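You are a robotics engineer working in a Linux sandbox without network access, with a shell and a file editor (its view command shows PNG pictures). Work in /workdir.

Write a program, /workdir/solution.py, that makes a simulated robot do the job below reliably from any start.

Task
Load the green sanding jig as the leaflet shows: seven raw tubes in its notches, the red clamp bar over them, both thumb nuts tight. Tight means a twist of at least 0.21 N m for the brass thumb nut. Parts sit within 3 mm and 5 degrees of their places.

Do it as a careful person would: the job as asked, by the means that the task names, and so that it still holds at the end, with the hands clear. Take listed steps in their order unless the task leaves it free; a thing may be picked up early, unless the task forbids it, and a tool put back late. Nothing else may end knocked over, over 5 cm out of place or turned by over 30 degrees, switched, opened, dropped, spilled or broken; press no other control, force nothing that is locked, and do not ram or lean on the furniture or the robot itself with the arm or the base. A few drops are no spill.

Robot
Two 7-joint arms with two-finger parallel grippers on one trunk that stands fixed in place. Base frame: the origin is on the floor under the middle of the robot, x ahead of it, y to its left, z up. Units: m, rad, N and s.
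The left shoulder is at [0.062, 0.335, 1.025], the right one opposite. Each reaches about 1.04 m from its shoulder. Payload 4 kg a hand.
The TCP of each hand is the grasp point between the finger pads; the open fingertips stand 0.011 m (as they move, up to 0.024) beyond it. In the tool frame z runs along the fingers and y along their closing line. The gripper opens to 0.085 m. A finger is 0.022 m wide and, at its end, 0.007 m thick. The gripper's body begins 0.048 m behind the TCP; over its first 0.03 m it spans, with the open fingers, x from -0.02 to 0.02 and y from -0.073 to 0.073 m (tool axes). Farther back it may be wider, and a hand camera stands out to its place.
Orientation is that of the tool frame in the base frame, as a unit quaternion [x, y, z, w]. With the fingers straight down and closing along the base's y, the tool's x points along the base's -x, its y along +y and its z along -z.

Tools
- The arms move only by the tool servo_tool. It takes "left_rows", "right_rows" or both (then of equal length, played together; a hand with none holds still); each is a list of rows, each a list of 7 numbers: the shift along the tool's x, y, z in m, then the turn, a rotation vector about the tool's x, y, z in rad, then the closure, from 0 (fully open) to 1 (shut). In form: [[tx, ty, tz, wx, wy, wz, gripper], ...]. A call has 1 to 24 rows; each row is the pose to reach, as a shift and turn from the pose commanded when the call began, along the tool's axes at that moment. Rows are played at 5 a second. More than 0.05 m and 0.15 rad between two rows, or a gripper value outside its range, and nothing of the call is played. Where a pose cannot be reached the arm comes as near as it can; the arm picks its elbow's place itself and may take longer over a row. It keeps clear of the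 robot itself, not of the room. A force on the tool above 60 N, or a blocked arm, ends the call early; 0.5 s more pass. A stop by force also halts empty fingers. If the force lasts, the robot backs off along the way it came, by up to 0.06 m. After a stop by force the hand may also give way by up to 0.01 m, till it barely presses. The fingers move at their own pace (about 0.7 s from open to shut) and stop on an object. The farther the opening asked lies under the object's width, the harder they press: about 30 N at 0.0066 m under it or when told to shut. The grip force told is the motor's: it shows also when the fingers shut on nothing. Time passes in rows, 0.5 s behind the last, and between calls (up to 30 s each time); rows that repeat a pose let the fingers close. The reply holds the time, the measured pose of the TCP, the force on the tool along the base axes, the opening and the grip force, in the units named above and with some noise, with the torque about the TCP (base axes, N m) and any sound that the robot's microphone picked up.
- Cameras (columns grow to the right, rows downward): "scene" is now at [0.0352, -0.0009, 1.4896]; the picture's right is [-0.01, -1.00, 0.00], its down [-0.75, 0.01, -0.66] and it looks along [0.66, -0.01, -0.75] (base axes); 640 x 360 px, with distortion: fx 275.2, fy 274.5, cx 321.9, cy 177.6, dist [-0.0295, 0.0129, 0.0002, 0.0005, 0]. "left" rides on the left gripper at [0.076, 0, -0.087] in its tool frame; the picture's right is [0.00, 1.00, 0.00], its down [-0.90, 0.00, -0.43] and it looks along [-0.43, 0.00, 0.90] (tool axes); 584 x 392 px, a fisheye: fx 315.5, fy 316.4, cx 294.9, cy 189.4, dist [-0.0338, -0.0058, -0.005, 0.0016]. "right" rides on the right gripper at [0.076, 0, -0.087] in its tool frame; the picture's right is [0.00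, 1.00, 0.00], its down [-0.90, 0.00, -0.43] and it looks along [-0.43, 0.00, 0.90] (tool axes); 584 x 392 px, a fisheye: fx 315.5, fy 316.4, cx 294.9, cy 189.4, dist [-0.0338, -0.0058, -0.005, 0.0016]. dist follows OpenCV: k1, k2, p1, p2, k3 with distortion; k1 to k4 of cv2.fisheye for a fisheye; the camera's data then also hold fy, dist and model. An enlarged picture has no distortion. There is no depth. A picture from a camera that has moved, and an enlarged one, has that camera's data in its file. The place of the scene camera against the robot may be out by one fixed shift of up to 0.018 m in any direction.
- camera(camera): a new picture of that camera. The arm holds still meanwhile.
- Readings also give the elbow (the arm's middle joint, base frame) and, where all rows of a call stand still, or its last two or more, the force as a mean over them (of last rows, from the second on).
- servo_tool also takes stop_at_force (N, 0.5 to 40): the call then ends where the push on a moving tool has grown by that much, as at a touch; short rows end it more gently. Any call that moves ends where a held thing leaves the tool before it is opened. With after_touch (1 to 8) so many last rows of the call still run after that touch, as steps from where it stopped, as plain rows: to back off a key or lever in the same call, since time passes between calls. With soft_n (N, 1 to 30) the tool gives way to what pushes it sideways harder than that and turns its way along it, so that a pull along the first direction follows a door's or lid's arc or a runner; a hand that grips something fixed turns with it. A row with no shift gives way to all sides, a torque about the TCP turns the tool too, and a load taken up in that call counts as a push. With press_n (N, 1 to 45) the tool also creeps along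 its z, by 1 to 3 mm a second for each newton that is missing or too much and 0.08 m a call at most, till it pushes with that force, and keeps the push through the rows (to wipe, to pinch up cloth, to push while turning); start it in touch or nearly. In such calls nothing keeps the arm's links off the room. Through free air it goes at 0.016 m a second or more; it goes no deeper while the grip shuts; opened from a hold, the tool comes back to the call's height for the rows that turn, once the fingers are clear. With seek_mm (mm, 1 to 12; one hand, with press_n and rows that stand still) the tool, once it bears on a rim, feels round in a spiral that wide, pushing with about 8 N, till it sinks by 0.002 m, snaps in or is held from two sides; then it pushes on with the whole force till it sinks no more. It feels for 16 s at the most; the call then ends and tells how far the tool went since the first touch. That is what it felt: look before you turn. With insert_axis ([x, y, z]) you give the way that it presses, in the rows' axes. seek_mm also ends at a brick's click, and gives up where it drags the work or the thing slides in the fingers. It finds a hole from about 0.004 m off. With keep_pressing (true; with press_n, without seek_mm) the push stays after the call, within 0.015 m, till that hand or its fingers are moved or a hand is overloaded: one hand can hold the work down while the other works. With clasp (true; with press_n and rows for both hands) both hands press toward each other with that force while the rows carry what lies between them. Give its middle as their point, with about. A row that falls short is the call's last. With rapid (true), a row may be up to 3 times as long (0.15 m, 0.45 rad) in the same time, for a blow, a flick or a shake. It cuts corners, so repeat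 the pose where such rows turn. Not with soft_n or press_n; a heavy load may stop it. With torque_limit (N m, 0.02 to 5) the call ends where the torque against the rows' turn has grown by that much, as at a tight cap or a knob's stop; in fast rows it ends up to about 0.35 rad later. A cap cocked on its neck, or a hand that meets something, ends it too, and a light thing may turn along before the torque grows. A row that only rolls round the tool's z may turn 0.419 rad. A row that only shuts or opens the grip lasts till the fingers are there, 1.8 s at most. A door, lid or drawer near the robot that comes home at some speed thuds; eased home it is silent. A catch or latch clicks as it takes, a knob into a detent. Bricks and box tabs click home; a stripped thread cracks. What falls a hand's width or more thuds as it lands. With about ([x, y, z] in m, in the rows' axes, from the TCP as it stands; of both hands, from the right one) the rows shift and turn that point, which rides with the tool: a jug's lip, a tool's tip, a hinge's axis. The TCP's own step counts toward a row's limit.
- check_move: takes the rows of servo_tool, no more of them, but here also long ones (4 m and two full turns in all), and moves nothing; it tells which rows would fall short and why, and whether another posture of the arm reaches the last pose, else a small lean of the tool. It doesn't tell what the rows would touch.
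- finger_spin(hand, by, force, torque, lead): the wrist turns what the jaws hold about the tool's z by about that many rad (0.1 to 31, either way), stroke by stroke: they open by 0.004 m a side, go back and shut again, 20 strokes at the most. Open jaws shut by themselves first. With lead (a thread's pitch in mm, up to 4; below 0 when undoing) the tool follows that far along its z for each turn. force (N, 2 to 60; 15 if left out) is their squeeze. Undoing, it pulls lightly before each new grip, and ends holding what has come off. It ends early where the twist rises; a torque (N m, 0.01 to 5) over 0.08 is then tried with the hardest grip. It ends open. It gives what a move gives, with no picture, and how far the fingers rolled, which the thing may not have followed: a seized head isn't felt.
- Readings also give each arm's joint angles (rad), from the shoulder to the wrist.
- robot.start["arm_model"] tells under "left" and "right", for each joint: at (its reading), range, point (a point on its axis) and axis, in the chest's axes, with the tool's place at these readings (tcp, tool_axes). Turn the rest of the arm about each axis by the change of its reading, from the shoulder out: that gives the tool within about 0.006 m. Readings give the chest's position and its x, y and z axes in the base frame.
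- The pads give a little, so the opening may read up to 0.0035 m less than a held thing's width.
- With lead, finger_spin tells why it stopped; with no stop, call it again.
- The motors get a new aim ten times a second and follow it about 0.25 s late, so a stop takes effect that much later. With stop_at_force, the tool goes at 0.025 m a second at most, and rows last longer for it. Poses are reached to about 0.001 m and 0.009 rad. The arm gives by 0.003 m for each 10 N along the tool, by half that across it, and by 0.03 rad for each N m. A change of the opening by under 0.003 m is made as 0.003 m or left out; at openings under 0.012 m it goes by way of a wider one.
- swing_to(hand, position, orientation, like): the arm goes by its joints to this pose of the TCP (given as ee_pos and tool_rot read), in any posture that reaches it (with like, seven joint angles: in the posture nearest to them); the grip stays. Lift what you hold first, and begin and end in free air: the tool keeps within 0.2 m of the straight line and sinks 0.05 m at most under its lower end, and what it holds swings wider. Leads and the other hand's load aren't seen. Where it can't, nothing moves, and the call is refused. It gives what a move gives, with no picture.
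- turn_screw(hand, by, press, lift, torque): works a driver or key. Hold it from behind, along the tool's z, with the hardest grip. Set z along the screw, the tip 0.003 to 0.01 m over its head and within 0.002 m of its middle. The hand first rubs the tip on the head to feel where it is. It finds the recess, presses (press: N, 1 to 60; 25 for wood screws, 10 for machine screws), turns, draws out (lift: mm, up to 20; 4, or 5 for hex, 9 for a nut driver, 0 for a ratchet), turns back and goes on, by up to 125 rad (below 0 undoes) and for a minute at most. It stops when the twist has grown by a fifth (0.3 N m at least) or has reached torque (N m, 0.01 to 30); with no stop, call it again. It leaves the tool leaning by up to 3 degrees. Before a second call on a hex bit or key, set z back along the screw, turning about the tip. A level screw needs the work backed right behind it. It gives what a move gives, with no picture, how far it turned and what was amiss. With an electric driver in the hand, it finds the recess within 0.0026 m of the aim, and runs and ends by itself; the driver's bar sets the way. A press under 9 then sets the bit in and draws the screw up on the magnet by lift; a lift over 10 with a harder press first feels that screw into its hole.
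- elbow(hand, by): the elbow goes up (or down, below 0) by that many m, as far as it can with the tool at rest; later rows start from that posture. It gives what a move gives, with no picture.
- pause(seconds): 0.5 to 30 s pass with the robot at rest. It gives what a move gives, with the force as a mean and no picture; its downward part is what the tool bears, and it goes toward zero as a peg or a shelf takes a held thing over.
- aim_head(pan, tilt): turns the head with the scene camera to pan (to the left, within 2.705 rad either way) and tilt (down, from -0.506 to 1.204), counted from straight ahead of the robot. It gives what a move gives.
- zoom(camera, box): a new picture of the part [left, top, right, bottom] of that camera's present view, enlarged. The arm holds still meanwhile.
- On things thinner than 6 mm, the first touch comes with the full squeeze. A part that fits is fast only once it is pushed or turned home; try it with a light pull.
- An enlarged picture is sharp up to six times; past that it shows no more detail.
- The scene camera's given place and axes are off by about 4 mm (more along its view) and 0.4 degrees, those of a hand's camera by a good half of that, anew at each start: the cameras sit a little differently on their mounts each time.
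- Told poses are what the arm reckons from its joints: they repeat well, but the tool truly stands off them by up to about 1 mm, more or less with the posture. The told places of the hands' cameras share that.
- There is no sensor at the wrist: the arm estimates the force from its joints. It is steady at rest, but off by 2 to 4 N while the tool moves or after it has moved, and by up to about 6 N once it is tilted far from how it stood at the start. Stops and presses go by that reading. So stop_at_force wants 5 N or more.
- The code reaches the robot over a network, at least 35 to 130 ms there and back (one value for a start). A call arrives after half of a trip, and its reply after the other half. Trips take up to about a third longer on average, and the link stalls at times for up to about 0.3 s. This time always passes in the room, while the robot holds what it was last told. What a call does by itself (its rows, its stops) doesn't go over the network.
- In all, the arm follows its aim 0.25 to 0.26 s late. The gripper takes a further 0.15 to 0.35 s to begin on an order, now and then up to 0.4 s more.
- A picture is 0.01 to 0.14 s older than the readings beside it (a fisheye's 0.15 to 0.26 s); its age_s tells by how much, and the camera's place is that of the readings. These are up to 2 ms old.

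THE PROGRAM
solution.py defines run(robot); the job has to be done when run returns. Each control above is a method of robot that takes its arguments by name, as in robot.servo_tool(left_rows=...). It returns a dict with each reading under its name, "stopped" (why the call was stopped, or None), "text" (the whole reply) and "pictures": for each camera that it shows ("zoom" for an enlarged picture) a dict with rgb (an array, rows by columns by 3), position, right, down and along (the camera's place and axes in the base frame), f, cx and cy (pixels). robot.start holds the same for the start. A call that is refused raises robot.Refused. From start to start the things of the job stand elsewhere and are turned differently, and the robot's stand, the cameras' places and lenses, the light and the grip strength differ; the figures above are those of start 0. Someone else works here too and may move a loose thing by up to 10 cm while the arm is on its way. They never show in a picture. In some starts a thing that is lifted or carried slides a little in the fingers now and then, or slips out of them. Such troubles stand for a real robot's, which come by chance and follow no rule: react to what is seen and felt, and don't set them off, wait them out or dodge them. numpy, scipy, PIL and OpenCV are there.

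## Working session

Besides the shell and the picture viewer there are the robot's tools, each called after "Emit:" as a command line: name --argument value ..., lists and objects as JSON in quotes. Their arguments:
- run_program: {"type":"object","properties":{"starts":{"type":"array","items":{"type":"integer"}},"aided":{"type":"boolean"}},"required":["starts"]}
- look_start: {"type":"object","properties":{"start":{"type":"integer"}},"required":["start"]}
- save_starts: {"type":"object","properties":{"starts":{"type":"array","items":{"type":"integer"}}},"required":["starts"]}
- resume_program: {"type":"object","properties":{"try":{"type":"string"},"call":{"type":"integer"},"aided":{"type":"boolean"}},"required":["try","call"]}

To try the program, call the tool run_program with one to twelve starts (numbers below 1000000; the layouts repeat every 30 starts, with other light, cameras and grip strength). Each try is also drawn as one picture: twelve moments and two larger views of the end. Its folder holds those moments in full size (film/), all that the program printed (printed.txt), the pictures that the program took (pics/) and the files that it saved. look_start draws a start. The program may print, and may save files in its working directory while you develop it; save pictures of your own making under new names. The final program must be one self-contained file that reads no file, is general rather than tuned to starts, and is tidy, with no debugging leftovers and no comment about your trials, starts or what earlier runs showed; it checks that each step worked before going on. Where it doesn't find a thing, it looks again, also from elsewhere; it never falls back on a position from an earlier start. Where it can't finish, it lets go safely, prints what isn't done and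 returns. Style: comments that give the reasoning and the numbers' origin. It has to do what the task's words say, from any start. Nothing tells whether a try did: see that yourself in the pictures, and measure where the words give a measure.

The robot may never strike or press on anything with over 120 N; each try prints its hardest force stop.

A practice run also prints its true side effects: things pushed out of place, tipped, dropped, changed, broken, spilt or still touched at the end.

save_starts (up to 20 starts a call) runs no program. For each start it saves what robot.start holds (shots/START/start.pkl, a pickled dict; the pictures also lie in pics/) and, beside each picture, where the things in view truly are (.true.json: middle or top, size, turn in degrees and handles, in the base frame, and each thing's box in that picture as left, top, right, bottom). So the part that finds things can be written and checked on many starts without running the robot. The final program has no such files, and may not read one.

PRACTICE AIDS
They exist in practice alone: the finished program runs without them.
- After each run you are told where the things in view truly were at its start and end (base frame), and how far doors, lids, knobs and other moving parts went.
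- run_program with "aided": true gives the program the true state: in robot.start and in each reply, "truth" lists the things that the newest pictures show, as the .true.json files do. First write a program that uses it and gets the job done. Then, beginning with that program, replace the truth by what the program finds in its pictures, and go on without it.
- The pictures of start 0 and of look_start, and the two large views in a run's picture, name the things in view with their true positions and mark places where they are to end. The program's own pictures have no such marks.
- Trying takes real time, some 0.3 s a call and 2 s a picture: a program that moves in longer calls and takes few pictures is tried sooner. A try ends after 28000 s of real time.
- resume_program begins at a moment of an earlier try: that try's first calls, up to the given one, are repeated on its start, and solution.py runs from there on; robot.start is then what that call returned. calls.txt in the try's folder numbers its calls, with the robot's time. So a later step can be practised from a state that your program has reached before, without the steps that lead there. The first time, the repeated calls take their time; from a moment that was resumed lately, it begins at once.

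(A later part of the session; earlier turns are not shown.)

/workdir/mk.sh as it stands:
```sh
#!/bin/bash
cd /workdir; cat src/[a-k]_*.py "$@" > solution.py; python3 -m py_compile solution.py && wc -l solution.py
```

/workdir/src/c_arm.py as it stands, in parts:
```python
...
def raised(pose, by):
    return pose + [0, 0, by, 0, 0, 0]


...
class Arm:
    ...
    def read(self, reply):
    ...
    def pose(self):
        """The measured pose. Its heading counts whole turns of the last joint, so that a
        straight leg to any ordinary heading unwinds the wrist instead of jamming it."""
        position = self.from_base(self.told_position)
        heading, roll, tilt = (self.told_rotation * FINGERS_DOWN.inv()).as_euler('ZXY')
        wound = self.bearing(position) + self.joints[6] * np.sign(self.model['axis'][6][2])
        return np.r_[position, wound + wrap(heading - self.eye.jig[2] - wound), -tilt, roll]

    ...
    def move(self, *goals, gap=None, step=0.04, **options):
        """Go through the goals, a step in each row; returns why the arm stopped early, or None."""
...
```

```bash
cd /workdir && cat src/f_plan.py
```

```text
# ----------------------------------------------------------------------------------- planning
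# Costs rank the ways to move a thing: a deep, upright grip at its middle, with room to spare, is
# free, and 1 is about as bad as a grip 50 mm off the middle.
CARRY = 0.070                    # top of a nut on its stud; things are carried just over that
TURNING_X = -0.05                # over the jig at this x, a long thing turns clear of leaflet and shelf
TILTS = (0.0, 0.15, 0.3, 0.45, 0.6, -0.25, -0.45)      # tilting gains reach, and keeps the hand off the leaflet
ROLLS = (0.0, 0.12, -0.12, 0.25, -0.25, 0.4, -0.4)
# How far beyond the TCP the thing's middle lies, and the cost: at the very tips it slips easily.
DEPTHS = ((0.0175, 0), (0.0195, 0.2), (0.0215, 0.6), (0.0232, 1.5))
# How much wider than the thing the jaws come down, the room wanted beside them, and the cost.
OPENINGS = ((0.018, 0.004, 0), (0.011, 0.002, 0.1), (0.0065, 0.0015, 0.25), (0.0055, 0, 1.5))
RELAY_COST = 3.0                 # of laying a thing aside and taking it a second time
DRAG_COST = 6.0                  # of drawing a thing free first
# Pitches at which to let go of a fallen nut, and the cost. From under 0.65 rad it drops upright, up
# to 1.25 onto the edge of its disc, and up to 2 onto its side; from there another go takes it on.
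RIGHTINGS = ((0, 0), (0.25, 0.6), (0.5, 1.5), (0.9, 4), (np.pi / 2, 7), (1.8, 7.3), (np.pi, 13))
WORST_COST = 20.0
DRAGS = ((0, 0.025, 0), (0, -0.025, 0), (-0.05, 0, 0), (0.05, 0, 0), (-0.09, 0, 0))    # along and across a thing
RELEASE = {TUBE: 0.017, BAR: 0.032, NUT: 0.040}            # a finger has 15 mm between two seated tubes


class Grip:
    """How a thing is held: how far along it, at what tilt against it, and how far beyond the TCP."""

    def __init__(self, kind, along, tilt, beyond):
        self.kind, self.along, self.tilt, self.beyond = kind, along, tilt, beyond
        self.width = 2 * kind.half[1]

    def hand(self, thing, roll):
        """The hand's pose that holds the thing so."""
        tilt = wrap(self.tilt + thing.pitch)
        fingers = turn_z(thing.heading) @ [np.sin(tilt), np.cos(tilt) * np.sin(roll), -np.cos(tilt) * np.cos(roll)]
        return np.r_[thing.world(np.array([self.along, 0, 0])) - self.beyond * fingers, thing.heading, tilt, roll]

    def load(self):
        """The held thing's shape in the tool frame."""
        hand = self.hand(Thing(self.kind, np.zeros(5)), 0)
        back = attitude(hand).inv()
        return SHAPES[self.kind].placed(back.as_matrix(), back.apply(-hand[:3]))


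@functools.lru_cache
def stances(arm, thing, rolls):
    """The ways for a hand to stand over a thing, as (cost, (thing with the hand's heading, roll))."""
    natural = arm.bearing(thing.centre)
    headings = np.arange(8) * np.pi / 8 if thing.kind is NUT and thing.pitch in (0, np.pi) else [thing.heading]
    turns = [wrap(heading + flip - natural) for heading in headings for flip in (0, np.pi)]
    return [(0.3 * turn ** 2 + 5 * abs(roll), (thing.turned(natural + turn), roll))
            for turn in turns for roll in rolls if abs(turn) < 2.5]        # the last joint ends at 3 rad


class Transfer:
    """A way for one arm to take a thing, carry it over a target and put it there."""

    def __init__(self, arm, grip, opening, source, goal, cost):
        self.arm, self.grip, self.opening, self.cost = arm, grip, opening, cost
        (self.lying, take_roll), (self.target, self.roll) = source, goal
        self.take, self.put = grip.hand(self.lying, take_roll), grip.hand(self.target, self.roll)
        # Held off its middle, a thing may sag by 10 degrees.
        self.height = max(CARRY + 2 * grip.kind.half[2], self.lying.centre[2] + 0.01) + 0.25 * abs(grip.along)
        self.approach = above(self.take, self.take[2] + self.height + 0.01 - self.lying.centre[2])
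        self.route = None

    def find_route(self, room):
        """Take the straight way if it is free, else turn the thing at the turning place. The
        leaflet stands loose, so a way that passes near it comes last."""
        arm, grip = self.arm, self.grip
        lifted = raised(self.take, self.height - self.lying.centre[2])
        over = raised(self.put, self.height - self.target.centre[2])
        drawn_in, arrived, turned = (grip.hand(thing.at(TURNING_X, y, self.height), self.roll) for thing, y in
                                     ((self.lying, self.lying.centre[1]), (self.lying, 0), (self.target, 0)))
        if all(is_clear(hand_shape(0.05, 0.05), arm.gate, [pose], SHELF + LEAFLET, margin)
               for pose, margin in ((self.approach, 0.008), (over, 0.004))):
            straight, bent = [lifted, over], [lifted, arrived, turned, over]
            body = hand_shape(grip.width, grip.width) + grip.load
            for route, berth in ((straight, 0.025), (bent, 0.025), ([lifted, drawn_in, *bent[1:]], 0), (bent, 0), (straight, 0)):
                if (arm.overreach(route).max() < 0 and is_clear(body, lifted, route[1:], room + LEAFLET.widened(berth), 0.005)
                        and arm.can_follow([self.approach, self.take, *route, self.put, over, arm.gate])):
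                    self.route = route
                    return True
        return False


def spare_places(kind, others):
    """Free places to lay a thing aside: for a tube the cradle's slots, 31 mm apart, and for the
    rest the bench left of the jig. There is to be room for a finger round them."""
    if kind is TUBE:
        places = [Thing(TUBE, [*cradle.world(np.array([x, 0.031 * k, 0.011])), cradle.heading, 0])
                  for cradle in others if cradle.kind is CRADLE for x in (0, -0.04) for k in range(3, -4, -1)]
        others = [other for other in others if other.kind is not CRADLE]
    else:
        places = [Thing(kind, [x, y, kind.half[2], 0, 0]) for x in (-0.03, -0.1, 0.04) for y in (0.17, 0.21, 0.25)]
    return [place for place in places if all(shape(place).widened(0.014).clearance(shape(other)) > 0 for other in others)]


def targets_for(thing, places, others):
    """Where a thing may go, as (cost, thing there): to one of the places (earlier ones preferred),
    or aside, where it is easier to take. A fallen nut has to be righted on the bench first."""
    spare = spare_places(thing.kind, others)
    if thing.kind is NUT and thing.pitch:
        return [(cost + 0.2 * rank, Thing(NUT, [*place.centre[:2], nut_rest(pitch) + 0.002, heading, pitch]))
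                for rank, place in enumerate([place for place in spare if place.centre[1] > 0.2][:3])
                for pitch, cost in RIGHTINGS for heading in np.arange(8 if 0 < pitch < np.pi else 1) * np.pi / 4]
    return ([(rank, place) for rank, place in enumerate(places) if place.kind is thing.kind]
            + [(RELAY_COST + 0.2 * rank, place) for rank, place in enumerate(spare) if place.distance(thing) > 0.02])


def plan_transfer(arms, thing, places, others, failures, bound=WORST_COST):
    """The best way to take the thing to one of its targets. failures are hand poses whose grips
    came to nothing. None if every way costs more than the bound."""
    kind, room, targets = thing.kind, room_with(others), targets_for(thing, places, others)
    lift = SHAPES[kind].placed(thing.axes, thing.centre + np.outer(np.arange(kind.half[1] + 0.006, CARRY, 0.006), UP))
    if any(lift.clearance(shape(other)) < -0.001 for other in others if other.kind is not CRADLE):
        return None              # something lies on top of it

    def fits(arm, grip, stance, opening, margin):
        pose = grip.hand(*stance)
        top = above(pose, CARRY + 0.035)
        return (abs(pose[4]) < 1.2 and arm.overreach([pose, top]).max() < 0
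                and is_clear(hand_shape(grip.width, opening), pose, [top], room.widened(margin), 0.0008))

    @functools.lru_cache(None)
    def goals(arm, grip):
        """The best few ways to put it down. Only a round tube may be rolled there, and the bar
        only goes level onto its studs if it is held near its middle."""
        options = [(rank + cost, goal) for rank, target in targets
                   if target not in PLACES[BAR] or abs(grip.along) < 0.045
                   for cost, goal in stances(arm, target, ROLLS if kind is TUBE else (0,))]
        options.sort(key=lambda option: option[0])
        options = (option for option in options if fits(arm, grip, option[1], RELEASE[kind], 0))
        return list(itertools.islice(options, 30 if kind is NUT else 3))       # a nut has many headings

    def distrust(pose):
        """A grip that failed gives way to others, and a thing that was missed to other things."""
        return sum(2 * (np.abs(pose - failure) < [0.008] * 3 + [0.1] * 3).all()
                   + 0.5 * (np.abs((failure[:3] - thing.centre) @ thing.axes)[:2] < kind.half[:2] + 0.005).all()
                   for failure in failures)

    # A bar that sits askew on its studs locks on them, unless it is lifted by its lower end.
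    jammed = thing.distance(PLACES[BAR][0]) < 0.04 and abs(thing.pitch) > 0.03
    # Best first: a way to take it is checked only when its turn comes, then paired with ways to put it.
    queue, tie = [], itertools.count()
    offsets = [0] if kind is NUT else np.linspace(-0.8, 0.8, 13) * kind.half[0]
    grip_for = functools.lru_cache(None)(Grip)
    for along, tilt, (beyond, shallow), arm in itertools.product(offsets, TILTS, DEPTHS, arms):
        cost = (250 * along ** 2 + 10 * abs(along) + max(1.5 * tilt, -3 * tilt) + shallow
                + 3 * np.hypot(*(thing.centre - arm.shoulder)[:2]))
        queue += [(cost + awkward + narrow, next(tie), arm, grip_for(kind, along, tilt - source[0].pitch, beyond),
                   source, spare, margin, None)
                  for awkward, source in stances(arm, thing, ROLLS if kind is TUBE or thing.pitch else ROLLS[:3])
                  if not jammed or along * np.sign(source[0].pitch) < -0.08
                  for spare, margin, narrow in OPENINGS]
    heapq.heapify(queue)
    paired = set()
    while queue and queue[0][0] < bound:
        cost, _, arm, grip, source, spare, margin, goal = heapq.heappop(queue)
        if goal is not None:
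            transfer = Transfer(arm, grip, grip.width + spare, source, goal, cost)
            if transfer.find_route(room):
                return transfer
        elif (grip, source) not in paired and fits(arm, grip, source, grip.width + spare, margin):
            paired.add((grip, source))
            cost += distrust(grip.hand(*source))
            for extra, goal in goals(arm, grip):
                heapq.heappush(queue, (cost + extra, next(tie), arm, grip, source, spare, margin, goal))
    return None


def plan_drag(arm, thing, places, others, bound):
    """For a thing that leaves the fingers little room: hand poses that bring the shut fingertips
    down on its back and draw it to where taking it costs less than the bound. Else None."""
    kind, room = thing.kind, room_with(others)
    for shift in np.array(DRAGS) @ turn_z(wrap(thing.heading, np.pi)).T:
        moved = thing.at(*(thing.centre + shift))
        swept = SHAPES[kind].placed(thing.axes, np.linspace(thing.centre, moved.centre, 9)[1:] + 0.002 * UP)
        on_bench = (np.abs(moved.centre - BENCH.centres[0]) < BENCH.halves[0] - 0.03)[:2].all()
        if not (on_bench and swept.clearance(room) > -0.002 and plan_transfer([arm], moved, places, others, [], bound)):
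            continue
        ways = sorted(stances(arm, thing, (0,)), key=lambda way: way[0])
        for tilt, along, (_, stance) in itertools.product(TILTS, (0, -0.4, 0.4), ways):
            start = Grip(kind, along * kind.half[0], tilt, FINGERTIP + kind.half[2] + 0.011 * abs(tilt)).hand(*stance)
            end = start + np.r_[shift, 0, 0, 0]
            poses = [above(start, 0.115), start, end, above(end, 0.115)]
            if is_clear(hand_shape(0, 0), arm.gate, poses, room, 0) and arm.can_follow(poses):
                return poses[:3]
    return None


def plan_looks(arm, lying, along, room):
    """Two poses, 0.12 m apart and 0.2 m up, from which the hand sees in stereo the half that it
    is to grip, end included, and the points that the pictures should take in. None if there is
    no room for them."""
    half = lying.kind.half[0] * (-1 if along < -0.03 else 1)
    if lying.kind is NUT:
        lying, half = lying.turned(arm.bearing(lying.centre)), 0
    frame = lying.world(block(half / 2 + (abs(half) / 2 + 0.03) * ACROSS, (-0.03, 0.03), (0,)))
    aim = half * (0.6 if half > 0 else 0.85)   # the fingers would hide what lies beyond its near end
    for turn, shift, tilt in itertools.product((0, 0.6, -0.6, 1.2, -1.2), (0, -0.06, 0.06, -0.11, 0.11), (0.4, 0.2, 0.6)):
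        poses = [arm.viewing(lying.world(np.array([aim, shift + side, 0])), lying.heading + turn, tilt, 0.2)
                 for side in (0.06, -0.06)]
        if can_travel(arm, poses + [arm.gate], room):
            return poses, frame
    return None
```

```bash
cd /workdir && cat src/g_job.py
```

```text
# ------------------------------------------------------------------------------------ the job
AHEAD = 0.70                     # only where the head begins to look: a bench within the arms' reach
BENCH_HALVES = [block(ACROSS * 0.23 - 0.02, y, (0.01,)) for y in ((-0.42, 0.1), (-0.13, 0.36))]
# Views of the jig for a hand's calibration, as x, y, heading, tilt and height. They differ widely
# in heading, so that the mounting error can be told from the jig's place.
CALIBRATION_VIEWS = ((-0.06, 0, -0.4, 0.35, 0.25), (0.07, 0, 0, 0.45, 0.25), (-0.06, -0.02, 0.7, 0.25, 0.22),
                     (-0.04, -0.07, 1.5, 0.3, 0.2), (-0.04, 0.06, 1.5, 0.45, 0.2))
# What has to be free for tubes and bar to go in.
WORK_SPACE = boxes(((-0.15, 0.15), (-0.10, 0.10), (0.011, 0.1)), ((-0.125, -0.095), (-0.13, 0.13), (0.011, 0.1)))
# How far from its place a seated thing may seem to the head. The stops hold a tube to 1 mm, while
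# one that rides on a stop seems at least 7 mm off. A nut seems to move by 6 mm as it runs down.
SEATED = {TUBE: 0.0055, BAR: 0.004, NUT: 0.012}
LEAD = 0.00125                   # the pitch of an M8 thread
NUT_SEAT = 0.0545                # a nut's middle when it bears on the bar, 37.7 rad down the thread
RUN_DOWN = 34                    # rad: leaves 0.7 mm, since a nut that bears alone levers the bar up
TIGHT = 0.21                     # N m, as asked


class Job:
    def __init__(self, robot):
        self.robot = robot
        self.arms = [Arm(robot, side, (AHEAD, 0, 0)) for side in ('left', 'right')]
        self.head, self.calibrated = None, False
        self.empty = [place for kind in PLACES for place in PLACES[kind]]      # in the leaflet's order
        self.spun = {}           # for each stud that a nut has sunk onto, how far that is run down
        self.twists = {}         # for each such stud, the twists with which its nut has resisted
        self.failures = []       # hand poses of grips that came to nothing
        self.baulked = []        # each arm that found no room at a thing, with that thing
        self.doubted = []        # things that were let go again because their ends did not show
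        self.setbacks = self.drags = 0         # both since a place was last filled

    def work(self):
        for _ in range(40):      # ten things, with room for relays and second goes
            try:
                if not self.calibrated:
                    self.find_jig()
                things = self.survey()
                if self.empty:
                    self.load(things)
                elif self.undone():
                    self.tighten()
                else:
                    return
            except (Setback, self.robot.Refused) as setback:
                print('Looking again: %s' % setback)
                self.setbacks += 1
            for arm in self.arms:
                arm.withdraw()
            if self.setbacks > 10:
                break
        raise Trouble('go after go went wrong')

    def undone(self):
        """What is not done, in words."""
        missing = ['%d %s(s) not in place' % (count, kind.name) for kind in PLACES
                   if (count := sum(place.kind is kind for place in self.empty))]
        return missing + ['the %s nut not tight' % arm.side for arm, place in zip(self.arms, PLACES[NUT])
                          if not self.is_tight(place)]

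    # Looking

    def find_jig(self):
        """Clear the head's view, find the jig and calibrate all three cameras on it."""
        for arm in self.arms:
            arm.move(np.r_[arm.park_pose[0], arm.pose[1:]])    # straight back first: the shelf is beside it
            arm.park()
        if not any(self.calibrate_head(pan) for pan in (0, 0.35, -0.35)):
            raise Trouble('the head does not find the jig')
        for arm in self.arms:
            arm.eye.setting[:3] = self.head.jig
            if not any(self.calibrate_hand(arm, shift) for shift in (0, -0.03)):
                raise Trouble('the %s hand does not make out the jig' % arm.side)
        self.calibrated = True

    def calibrate_head(self, pan):
        self.robot.aim_head(pan=pan, tilt=0.84)                # the bench lies 0.75 m below the head
        raw = self.robot.camera(camera='scene')['pictures']['scene']
        head = self.head = Camera(self.robot, 'scene', raw, (AHEAD, AHEAD * np.tan(pan), 0))
        wide = head.look(block((-0.3, 0.3), (-0.55, 0.5), (0,)))
        if spot_jig(head, [wide], 0.2, 0.008, np.radians(np.arange(-12, 13, 4))) < 0.25:
            return False
        views = [head.look(part) for part in [PLATE] + BENCH_HALVES]
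        spot_jig(head, views, 0.016, 0.002, np.radians(np.arange(-3, 4)))
        return calibrate(head, views) > 0.35

    def calibrate_hand(self, arm, shift):
        views = []
        arm.go(arm.gate)
        for x, y, heading, tilt, height in CALIBRATION_VIEWS:
            arm.go(arm.viewing(np.array([x + shift, -arm.sign * y, 0.01]), -arm.sign * heading, tilt, height))
            views.append(arm.eye.look(block(0.16 * ACROSS, 0.13 * ACROSS, (0.01,))))
        arm.withdraw()
        spot_jig(arm.eye, views, 0.04, 0.002)                  # the head's idea may be 2 cm out
        return calibrate(arm.eye, views) > 0.35

    @property
    def seats(self):
        """The places that a thing can sit in: a nut counts only where it was felt to sink."""
        return PLACES[TUBE] + PLACES[BAR] + list(self.spun)

    def seat_of(self, thing):
        return next((place for place in self.seats if thing.distance(place) < SEATED[place.kind]), None)

    def survey(self):
        """Look at the whole bench and note which places are empty; returns the things seen."""
        things = find_things([self.head.look(half) for half in BENCH_HALVES], self.seats)
        if all(place.kind is not TUBE for place in self.empty) and PLACES[BAR][0] in map(self.seat_of, things):
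            # The tubes were seen seated before the bar went on, and under it they cannot move.
            things = [thing for thing in things if thing.kind is not TUBE] + PLACES[TUBE]
        taken = [self.seat_of(thing) for thing in things]
        empty = [place for kind in PLACES for place in PLACES[kind] if place not in taken]
        if len(empty) < len(self.empty):
            self.setbacks = self.drags = 0
        self.empty = empty
        for nut, place in zip(things, taken):
            if self.spun.get(place):
                self.check_run_down(nut, place)
        return things

    def search(self, kind, things):
        """Look over the bench with the hands' cameras for a thing that the head does not see."""
        for arm in self.arms[::-1 if kind is TUBE else 1]:
            views = []
            for x, y in itertools.product((0.1, -0.1), (0.26, 0.17, 0.05)):
                target = np.array([x, arm.sign * y, 0.01])
                pose = arm.viewing(target, 0, 0.35, 0.27)
                if can_travel(arm, [pose], room_with(things)):
                    arm.go(arm.gate, pose)
                    views.append(arm.eye.look(target + block((-0.12, 0.12), (-0.15, 0.15), (0,))))
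            arm.withdraw()
            found = [thing for thing in (find_things(views, self.seats, 0.35) if views else [])
                     if thing.kind is kind and not self.seat_of(thing) and all(thing.distance(seen) > 0.02 for seen in things)]
            if found:
                return found
        self.setbacks += 3       # a third search would show no more than two
        raise Setback('no loose %s is to be seen' % kind.name)

    # Loading

    def load(self, things):
        """Move one thing: what lies in the way first, else one of the kind that is due."""
        due = self.empty[0].kind
        loose = [thing for thing in things if thing.kind is not CRADLE
                 and (not self.seat_of(thing) or thing.kind is BAR and due is TUBE)]
        # A seat fixes a thing's pose better than the head can see it.
        things = [thing if thing in loose else self.seat_of(thing) or thing for thing in things]
        in_the_way = [thing for thing in loose if shape(thing).clearance(WORK_SPACE) < 0]
        wanted = in_the_way or [thing for thing in loose if thing.kind is due] or self.search(due, things)
        things = things + [thing for thing in wanted if thing not in things]
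        places = [place for place in self.empty if place.kind is due and len(in_the_way) < 2]
        arm, thing, (poses, frame) = self.choose(sorted(wanted, key=lambda thing: -thing.centre[1]), things, places)

        arm.go(arm.gate, gap=FULL_GAP)
        views = []
        for pose in poses:
            arm.go(pose)
            views.append(arm.eye.look(frame))
        # The neighbours are measured too, and one of them goes first if it is in the way.
        near = [thing] + [other for other in loose if other is not thing and shape(other).clearance(shape(thing)) < 0.025]
        measured = {old: located(old, views, things) for old in near}
        if measured[thing] is None or thing.kind is NUT and self.seat_of(measured[thing]):
            self.failures.append(np.r_[thing.centre, 0, 0, 0])
            raise Setback('the %s is not where it was seen' % thing.kind.name)
        things = [measured.get(old) or old for old in things]
        for thing in filter(None, measured.values()):
            others = [other for other in things if other is not thing]
            transfer = plan_transfer([arm], thing, places, others, self.failures)
            # Each further drag has to gain more, or a tube would be drawn on to the bench's edge.
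            bound = transfer.cost - DRAG_COST * (1 + self.drags) if transfer else WORST_COST
            drag = bound > 2 and plan_drag(arm, thing, places, others, bound)
            if drag:
                return self.drag(arm, *drag)
            if transfer:
                if not can_travel(arm, [poses[-1], transfer.approach], room_with(others)):
                    arm.go(arm.gate)
                self.failures.append(transfer.take)            # till it has worked
                self.pick(transfer)
                self.put(transfer)
                self.failures.pop()
                return
        self.baulked.append((arm, near[0]))
        raise Setback('there is no room to take the %s' % near[0].kind.name)

    def choose(self, wanted, things, places):
        """The easiest of the wanted things, the arm for it, and how that arm is to look at it."""
        room, best = room_with(things), None
        for bound in (5, 8, WORST_COST):       # a low bound ends the search early for a hard thing
            for thing in wanted:
                others = [other for other in things if other is not thing]
                arms = [arm for arm in self.arms
                        if not any(arm is tried and thing.distance(old) < 0.005 for tried, old in self.baulked)]
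                transfer = plan_transfer(arms, thing, places, others, self.failures, bound)
                looks = transfer and plan_looks(transfer.arm, transfer.lying, transfer.grip.along, room)
                if looks:
                    best, bound = (transfer.arm, thing, looks), transfer.cost - 0.2
            if best:
                return best
        # The head only guesses heights, so a close look may still show a way. Each go tries another.
        options = [(arm, thing, looks) for thing in wanted
                   for arm in sorted(self.arms, key=lambda arm: -arm.sign * thing.centre[1])
                   if (looks := plan_looks(arm, min(stances(arm, thing, (0,)), key=lambda stance: stance[0])[1][0], 0, room))]
        if not options:
            raise Trouble('the hands cannot get near a loose %s' % wanted[0].kind.name)
        return options[self.setbacks % len(options)]

    def drag(self, arm, over, start, end):
        """The pads have more friction than the bench, so a thing follows when they bear on it."""
        self.drags, self.setbacks = self.drags + 1, self.setbacks + 1
        arm.go(arm.gate, over, gap=0)
        arm.go(raised(start, 0.008), step=0.005, stop_at_force=10)
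        if arm.move(raised(start, -0.014), step=0.002, stop_at_force=TOUCH):
            arm.move(np.r_[end[:2], arm.pose[2], end[3:]], step=0.004, press_n=8)

    def pick(self, transfer):
        arm, lying = transfer.arm, transfer.lying
        arm.go(transfer.approach, gap=transfer.opening)
        arm.go(transfer.take, step=0.005, stop_at_force=10)
        arm.set_gap(0)
        self.check_grip(transfer)
        # A long thing that has shifted lengthwise feels just the same, but would sweep a wider
        # path, so the head looks for one of its ends. If the next go finds the thing at the very
        # same spot, it had not shifted, and the arm merely hides its ends.
        if lying.kind is not NUT and all(lying.distance(old) > 0.01 for old in self.doubted):
            if not lying.shows_an_end(self.head.look(lying.world(lying.kind.corners * 1.3))):
                self.doubted.append(lying)
                raise Setback('the %s may have shifted' % lying.kind.name)
        arm.go(transfer.route[0], step=0.005, stop_at_force=25)        # nothing here weighs 5 N: more is a snag
        arm.go(*transfer.route[1:], step=0.025)
        self.check_grip(transfer)

    def check_grip(self, transfer):
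        # The pads give, so the opening may read 3.5 mm under the thing's width.
        if not -0.0045 < transfer.arm.gap - transfer.grip.width < 0.002:
            raise Setback('the fingers do not hold the %s' % transfer.grip.kind.name)

    def put(self, transfer):
        arm, kind, put = transfer.arm, transfer.grip.kind, transfer.put
        place = next((place for place in PLACES[kind] if transfer.target.distance(place) < 0.001), None)
        if kind is TUBE:
            arm.move(raised(put, 0.016), step=0.005, stop_at_force=8)      # free air down to 7 mm over the stops
        if kind is BAR and place:
            put = self.start_on_studs(arm, put)
        # The bar rubs on the studs with up to 10 N.
        arm.move(raised(put, -0.002), step=0.002, stop_at_force=14 if kind is BAR else TOUCH)
        if kind is NUT and place and arm.pose[2] > put[2] + 0.004:
            # The bore is only 0.5 mm wider than the stud, so it may have to be felt for.
            down = arm.told_rotation.inv().apply(-UP)
            arm.play([[0, 0, 0, 0, 0, 0, 1]] * 5, press_n=TOUCH, seek_mm=4, insert_axis=down.tolist())
        self.check_grip(transfer)
        # On top of a stud or of the combs it stands 9 mm high or more; less is a slide in the fingers.
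        if arm.pose[2] > put[2] + 0.0065:
            if not arm.move(transfer.route[-1], step=0.005, stop_at_force=15):
                arm.go(*transfer.route[::-1], step=0.025)
            raise Setback('the %s does not go down into its place' % kind.name)
        if kind is NUT and place:
            self.spun[place], self.twists[place] = 0.0, []
        arm.set_gap(RELEASE[kind])

    def start_on_studs(self, arm, put):
        """Get both of the bar's holes 4 mm onto the studs; returns the pose straight below.
        The bar pivots in the fingers under 3 N at one end, so one hole may go on alone unfelt,
        and farther down the bar would jam askew. A sway swings the other hole over its stud."""
        sway = np.array([0.003, 0, 0, 0, 0, 0])
        for shift in np.vstack([[0, 0, 0], ring(0.002, 6), ring(0.004, 12)]):      # a hole catches from 1.2 mm off
            pose = raised(put, 0.022) + np.r_[shift, 0, 0, 0]
            arm.go(raised(pose, 0.01), step=0.005, stop_at_force=14)
            if not arm.move(pose, step=0.002, stop_at_force=TOUCH):
                arm.move(pose + sway, pose - sway, pose, step=0.001)
                return np.r_[arm.pose[:2], put[2:]]
        return put

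    # Tightening

    def is_tight(self, place):
        """One stroke's reading scatters by 0.07 N m, so two have to reach the asked twist."""
        return sum(twist >= TIGHT for twist in self.twists.get(place, [])) >= 2

    def tighten(self):
        """Run both nuts down, then tighten them by turns, so that the bar stays level."""
        pairs = list(zip(self.arms, PLACES[NUT]))
        for arm, place in pairs:
            if self.spun[place] < RUN_DOWN - 0.3:
                self.run_down(arm, place)
        for _ in range(8):       # three strokes close the 0.7 mm
            for arm, place in pairs:
                self.twists[place].append(self.stroke(arm, place))
            if all(self.is_tight(place) for _, place in pairs):
                return
        self.setbacks += 3
        raise Setback('the nuts do not yet resist enough')

    def straddle(self, arm, place, turn=0.0):
        """Bring the open jaws down round the disc of a nut, with their tips 2 mm over the bar."""
        z = max(NUT_SEAT, place.centre[2] - self.spun[place] / (2 * np.pi) * LEAD)
        pose = np.r_[place.centre[:2], z + 0.018, arm.bearing(place.centre) + turn, 0, 0]
        arm.go(arm.gate, raised(pose, 0.04), gap=0.045)
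        arm.go(pose, step=0.005, stop_at_force=10)

    def leave(self, arm):
        """Rise off the nut and wait at the gate, out of the other hand's way."""
        arm.go(raised(arm.pose, 0.04), gap=0.045, step=0.015)
        arm.go(arm.gate)

    def run_down(self, arm, place):
        """Spin a nut down by count; the wrist's estimate is too rough to feel it land."""
        self.straddle(arm, place)
        for _ in range(8):       # a call ends after about 12 rad
            to_go = RUN_DOWN - self.spun[place]
            if to_go < 0.3:
                return self.leave(arm)
            reply = arm.read(self.robot.finger_spin(hand=arm.side, by=min(31, to_go), torque=0.3, lead=1000 * LEAD))
            self.spun[place] += abs(reply['fingers rolled'])
        raise Setback('the %s nut does not run down' % arm.side)

    def check_run_down(self, nut, place):
        """The head's line of sight meets the stud at the nut's height, good to 2 mm. A nut that
        stands well above its seat has not followed the fingers, whatever twist they felt."""
        eye = nut.views[0].eye
        z = eye[2] + (nut.centre[2] - eye[2]) * (place.centre[0] - eye[0]) / (nut.centre[0] - eye[0])
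        if z > NUT_SEAT + 0.003:
            self.spun[place], self.twists[place] = max(0, (place.centre[2] - z) / LEAD * 2 * np.pi), []
            self.setbacks += 3
            raise Setback('a nut has not come down onto the bar')

    def stroke(self, arm, place):
        """Roll a nut on by 1.2 rad with the hardest grip, which slips at about 0.3 N m and so
        cannot harm the thread. Returns the twist with which the nut resisted."""
        def mean_twist(count):
            readings = []
            for _ in range(count):
                if arm.play([[0, 0, 0, 0, 0, 0.06, arm.closure]]):
                    raise Setback('the %s hand was stopped on its nut' % arm.side)
                readings.append(arm.twist)
            return np.mean(readings)

        self.straddle(arm, place, turn=0.6)
        arm.set_gap(0)
        if abs(arm.gap - 2 * NUT.half[1]) > 0.0045:
            del self.spun[place], self.twists[place]
            raise Setback('there is no nut on the %s stud' % arm.side)
        mean_twist(4)            # the pads take up the load
        # A reading scatters by 0.13 N m and holds the joint's own friction. So it is averaged,
        # and the same roll with open jaws is taken off.
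        loaded = mean_twist(16)
        arm.set_gap(0.045)
        free = mean_twist(6)
        self.leave(arm)
        return loaded - free


def run(robot):
    job = Job(robot)
    try:
        job.work()
        print('Done: the jig is loaded and both nuts are tight.')
    except (Trouble, Setback, robot.Refused) as trouble:
        for arm in job.arms:
            with contextlib.suppress(Trouble, robot.Refused):
                arm.withdraw()
        print('Not done, as %s: %s.' % (trouble, ', '.join(job.undone())))
```

```bash
cd /workdir && cat src/z_debug.py tmp/notight.py tmp/nutdrops.py; cat lg.sh sm.sh ok.py mkres2.py
```

```text
# ===== dev only =====
import pickle, time
np.set_printoptions(suppress=True, linewidth=200, precision=1)
DBG = dict(truth=None, clock=0, log=[], jig=None, n=0)
KN = {'raw tube': TUBE, 'red clamp bar': BAR, 'brass thumb nut': NUT, 'long wooden cradle': CRADLE}
LOG = open('log.txt', 'w')
_print = print
def print(*a):
    _print(*a, file=LOG, flush=True)
    if not str(a[0]).startswith((' ', '[', 'jig', 'end')): _print(*a)
def watch(o):
    """Report things that move while not held, and slides in the hand."""
    if DBG['jig'] is None or 'left_ee_pos' not in o: return
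    T = truths(); old = DBG.get('last')
    hands = {s: (np.array(o[s + '_ee_pos']) - DBG['jig'], Rotation.from_quat(o[s + '_tool_rot']), o[s + '_grasp_force'] > 10 and o[s + '_finger_gap'] > 0.005) for s in ('left', 'right')}
    held = None
    for s, (p, R, grip) in hands.items():
        if grip and T:
            t = min([t for t in T if t.kind is not CRADLE], key=lambda t: np.linalg.norm(np.maximum(np.abs((p + R.apply([0, 0, 0.02]) - t.centre) @ t.axes) - t.kind.half, 0)))
            held = t; rel = np.r_[R.inv().apply(t.centre - p) * 1000, 0]
            was = DBG.get('rel')
            if was is not None and (np.abs(rel - was) > [1.9, 1.9, 1.9, 1.9]).any():
                print('      [%d] SLIDE %s %s -> %s z %.0f' % (DBG['n'], t.kind.name, was, rel, p[2] * 1000))
            DBG['rel'] = rel
    if held is None: DBG['rel'] = None
    if old and held is None and not old[2]:
        for t in T:
            c = [u for u in old[0] if u.kind is t.kind]
            if c and len(c) == len([u for u in T if u.kind is t.kind]) and min(t.distance(u) for u in c) > 0.003:
                u = max(c, key=lambda u: min(u.distance(v) for v in T if v.kind is t.kind))
                near = lambda H: min(np.linalg.norm(h[0] - u.centre) for h in H.values()) * 1000
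                print('      [%d] MOVED %s -> %s hand %.0f -> %.0f' % (DBG['n'], show(u), show(t), near(old[1]), near(hands)))
    DBG['last'] = T, hands, held
class Spy:
    def __init__(s, r): s.r = r; s.start = r.start; s.Refused = r.Refused
    def __getattr__(s, n):
        f = getattr(s.r, n)
        def g(**k):
            o = f(**k); DBG['n'] += 1
            if o.get('truth') is not None: DBG['truth'] = o['truth']
            DBG['clock'] = o.get('clock', DBG['clock'])
            watch(o)
            if n == 'finger_spin': print('      [%d] spin' % DBG['n'], o['fingers rolled'], o['stopped'])
            if o.get('stopped') and n != 'finger_spin': print('      [%d] stopped: %s' % (DBG['n'], o['stopped'][:75]))
            snd = [l for l in o['text'].split('\n') if 'sound' in l or 'heard' in l]
            if snd: print('      [%d]' % DBG['n'], snd)
            return o
        return g
def true_jig(job):
    j = job.head.jig
    return np.array([0.685 + 0.05 * round((j[0] - 0.685) / 0.05), 0.028 + 0.05 * round((j[1] - 0.028) / 0.05), 0.74])
def truths():
    out = []
    for t in DBG['truth'] or []:
        if t['name'] in KN:
            c = np.array(t['centre']) - DBG['jig']
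            if c[1] < 0.4: out.append(Thing(KN[t['name']], [*c, np.radians(t['yaw']), 0])); out[-1].tilt = t['tilt']
    return out
def err(a):
    c = [t for t in truths() if t.kind is a.kind]
    if not c: return 'no truth'
    b = min(c, key=lambda t: np.linalg.norm(t.centre - a.centre))
    return '%s h%.0f t%s' % ((a.centre - b.centre) * 1000, 0 if a.kind is NUT else wrap(a.heading - b.heading, np.pi) * 1000, b.tilt)
def show(t): return '%s%s' % (t.kind.name, t.pose * [1000, 1000, 1000, 57.3, 57.3])
def hook(owner, name):
    def deco(f):
        old = owner[name] if isinstance(owner, dict) else getattr(owner, name)
        new = lambda *a, **k: f(old, *a, **k)
        if isinstance(owner, dict): owner[name] = new
        else: setattr(owner, name, new)
    return deco
@hook(View, '__init__')
def _(old, self, camera, told, rgb, f, centre):
    old(self, camera, told, rgb, f, centre)
    DBG['log'].append(dict(n=DBG['n'], cam=camera.name, told=told, rgb=cv2.imencode('.png', np.array(rgb))[1], f=f, centre=centre, truth=DBG['truth'], setting=camera.setting.copy(), grey=camera.grey))
@hook(Job, 'find_jig')
def _(old, job):
    old(job); DBG['jig'] = true_jig(job)
    print('jig', DBG['jig'] * 1000, *[(c.jig - np.r_[DBG['jig'][:2], 0]) * 1000 for c in [job.head] + [a.eye for a in job.arms]], 't %.0f' % DBG['clock'], *DBG['cal'])
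@hook(Job, 'survey')
def _(old, job):
    things = old(job); T = truths()
    moved = [show(t) for t in T if DBG.get('T') and min([t.distance(o) for o in DBG['T'] if o.kind is t.kind] + [9]) > 0.003]
    DBG['T'] = T
    print('[%d] t %.0f survey %s seated %s moved %s' % (DBG['n'], DBG['clock'], ''.join(t.kind.name[0] for t in things),
          np.array([1000 * t.distance(job.seat_of(t)) for t in things if job.seat_of(t)]), moved))
    for t in things:
        if t.kind is NUT and job.seat_of(t): print('   nutx', (t.slid(t.views[0].eye, 0.062 if not job.spun[job.seat_of(t)] else NUT_SEAT).centre - job.seat_of(t).centre)[:2] * 1000, job.spun[job.seat_of(t)] > 0)
    return things
@hook(globals(), 'located')
def _(old, thing, views, *a):
    r = old(thing, views, *a)
    print('   located', show(thing), 'err', err(thing), '->', r and (err(r), 'sup %.2f' % getattr(r, 'support', 0), 'p%.0f' % (r.pitch * 1000)))
    return r
@hook(globals(), 'calibrate')
def _(old, camera, views):
    r = old(camera, views); DBG.setdefault('cal', []).append(round(r, 2)); return r
@hook(Thing, 'shows_an_end')
def _(old, t, view):
    r = old(t, view); steps = np.linspace(0.008, 0.022, 8)
    print('   end' if r else '   NOEND', t.kind.name, ' '.join('%.2f' % t.filling([view], way * (t.kind.half[0] + s * steps)).mean() for way in (1, -1) for s in (-1, 1)))
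    return r
@hook(Job, 'pick')
def _(old, job, t):
    g = t.grip
    print('   [%d] %s along %.0f tilt %.2f beyond %.1f open %.0f h %.0f roll %.1f -> %s roll %.1f via %d' % (DBG['n'], t.arm.side, g.along * 1000, g.tilt, g.beyond * 1000, t.opening * 1000, t.take[3] * 57.3, t.take[5], show(t.target), t.roll, len(t.route) - 2))
    old(job, t)
    c = t.target.at(*(t.target.centre + t.route[-1][:3] - t.put[:3]))
    print('   [%d] carried gap %.1f expected-true %s' % (DBG['n'], t.arm.gap * 1000, err(c)))
@hook(Job, 'put')
def _(old, job, t):
    old(job, t); print('   put expected-true', err(t.target))
@hook(Job, 'stroke')
def _(old, job, arm, place):
    r = old(job, arm, place)
    print('   [%d] stroke %s %.2f ' % (DBG['n'], arm.side, r), ' '.join('%s z%.0f y%.0f' % (t.kind.name, t.centre[2] * 1000, np.degrees(t.heading)) for t in sorted(truths(), key=lambda t: -t.centre[1]) if t.kind in (NUT, BAR)))
    return r
@hook(globals(), 'run')
def _(old, robot):
    t0 = time.time()
    try: old(Spy(robot))
    except Exception:
        import traceback; tb = traceback.format_exc(); _print(tb, file=LOG); _print('CRASH', tb.split('\n')[-2])
    finally:
        print('end t %.0f real %.0f' % (DBG['clock'], time.time() - t0), [show(t) for t in truths()] if DBG['jig'] is not None else '')
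        pickle.dump(dict(log=DBG['log'], jig=DBG['jig']), open('views.pkl', 'wb'))
Job.tighten = lambda job: job.twists.update({p: [1, 1] for p in PLACES[NUT]})
import random
RND = random.Random(); CUR = dict(n=0)
@hook(Job, 'find_jig')
def _(old, job):
    old(job); RND.seed(int(job.arms[0].told_position[0] * 1e6) + int(job.head.jig[1] * 1e7))
@hook(Job, 'pick')
def _(old, job, t):
    due = t.grip.kind is NUT and t.target.centre[2] > 0.05 and CUR['n'] < (2 if len(job.empty) == 2 else 4)
    CUR['drop'] = t if due else None
    if due: CUR['n'] += 1; job.setbacks = 0
    old(job, t)
@hook(Arm, 'go')
def _(old, arm, *goals, **o):
    t = CUR.get('drop')
    if t and o.get('step') == 0.025:
        CUR['drop'] = None
        path = steps(arm.pose, goals, 0.025); i = RND.randrange(0, len(path) - 1)
        old(arm, *path[:i + 1], step=0.04)
        arm.set_gap(t.grip.width + 0.008); arm.set_gap(0)
        print('      DROP %d/%d' % (i, len(path)), arm.pose[:3] * 1000)
        raise Setback('drop')
    old(arm, *goals, **o)
_print = lambda *a, **k: __import__('builtins').print(*a, **k) if k else None
#!/bin/bash
# compact view of a run's log
sed -e 's/stopped: stopped in row/stop/; s/ (\(left\|right\) hand): the force on the.*//; s/  */ /g; s/\[ /[/g; s/expected-true/e/' "$@" | cut -c1-190
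#!/bin/bash
for d in $(ls -dv runs/$1_start*); do echo "== ${d#*start} $(head -1 $d/log.txt | tr -s ' ')"; ./lg.sh $d/log.txt | grep "MOVED\|SLIDE\|Looking\|NOEND\|Not\|sound" | grep -v "MOVED nut\[-110"; done
"""ok.py NNN: one line per try of an aided run, from its log's end line."""
import sys,glob,re,ast
import numpy as np
for n in sys.argv[1:]:
  for d in sorted(glob.glob(f'runs/{n}_start*'),key=lambda d:int(d.split('start')[1])):
    L=open(d+'/log.txt').read().split('\n'); e=[l for l in L if l.startswith('end t')][0]
    T=[(t.split('[')[0],np.array(t.split('[')[1][:-1].split(),float)) for t in ast.literal_eval(e[e.index('['):])]
    tubes=sum(k=='tube' and abs(p[0])<2.5 and abs(p[2]-28)<1.5 and abs((p[1]+14)%28-14)<2.5 for k,p in T)
    bar=sum(k=='bar' and abs(p[0]+110)<2.5 and abs(p[1])<2.5 and abs(p[2]-40)<1.5 for k,p in T)
    nuts=[int(p[2]) for k,p in T if k=='nut' and abs(p[0]+110)<2.5 and abs(abs(p[1])-113)<2.5]
    print(d.split('start')[1],tubes,bar,nuts,e.split('[')[0],[l[:60] for l in L if l.startswith(('Look','Not','CRASH'))])
"""solution.py for resume_program without stored calibration: mkres2.py START [body.py ...]"""
import sys,pickle,glob
s=int(sys.argv[1])%30
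st=pickle.load(open(f'shots/{s}/start.pkl','rb'))
code=''.join(open(f).read() for f in sorted(glob.glob('src/[a-k]_*.py')))+f'''
_run = run
def run(robot):
    start=dict(robot.pause(seconds=0.5))
    start['arm_model']={st['arm_model']!r}
    start['pictures']={{n:robot.camera(camera=n)['pictures'][n] for n in ('left','right','scene')}}
    robot.start=start
    (go if 'go' in globals() else _run)(robot)
'''+open('src/z_debug.py').read()+''.join(open(f).read() for f in sys.argv[2:])
open('solution.py','w').write(code)
```

```bash
cd /workdir && python3 - <<'E'
p='src/g_job.py'
s=open(p).read()
old='''        if arm.move(raised(start, -0.014), step=0.002, stop_at_force=TOUCH):
            arm.move(np.r_[end[:2], arm.pose[2], end[3:]], step=0.004, press_n=8)
'''
new='''        # Short legs bound the force: should a touch go unfelt, the arm falls short at about 20 N.
        if any(arm.move(raised(start, by), step=0.002, stop_at_force=TOUCH) for by in np.arange(0.004, -0.015, -0.003)):
            arm.move(np.r_[end[:2], arm.pose[2], end[3:]], step=0.004, press_n=8)
'''
assert old in s
open(p,'w').write(s.replace(old,new))
E
./mk.sh src/z_debug.py tmp/notight.py tmp/nutdrops.py
```

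```text
1599 solution.py
```

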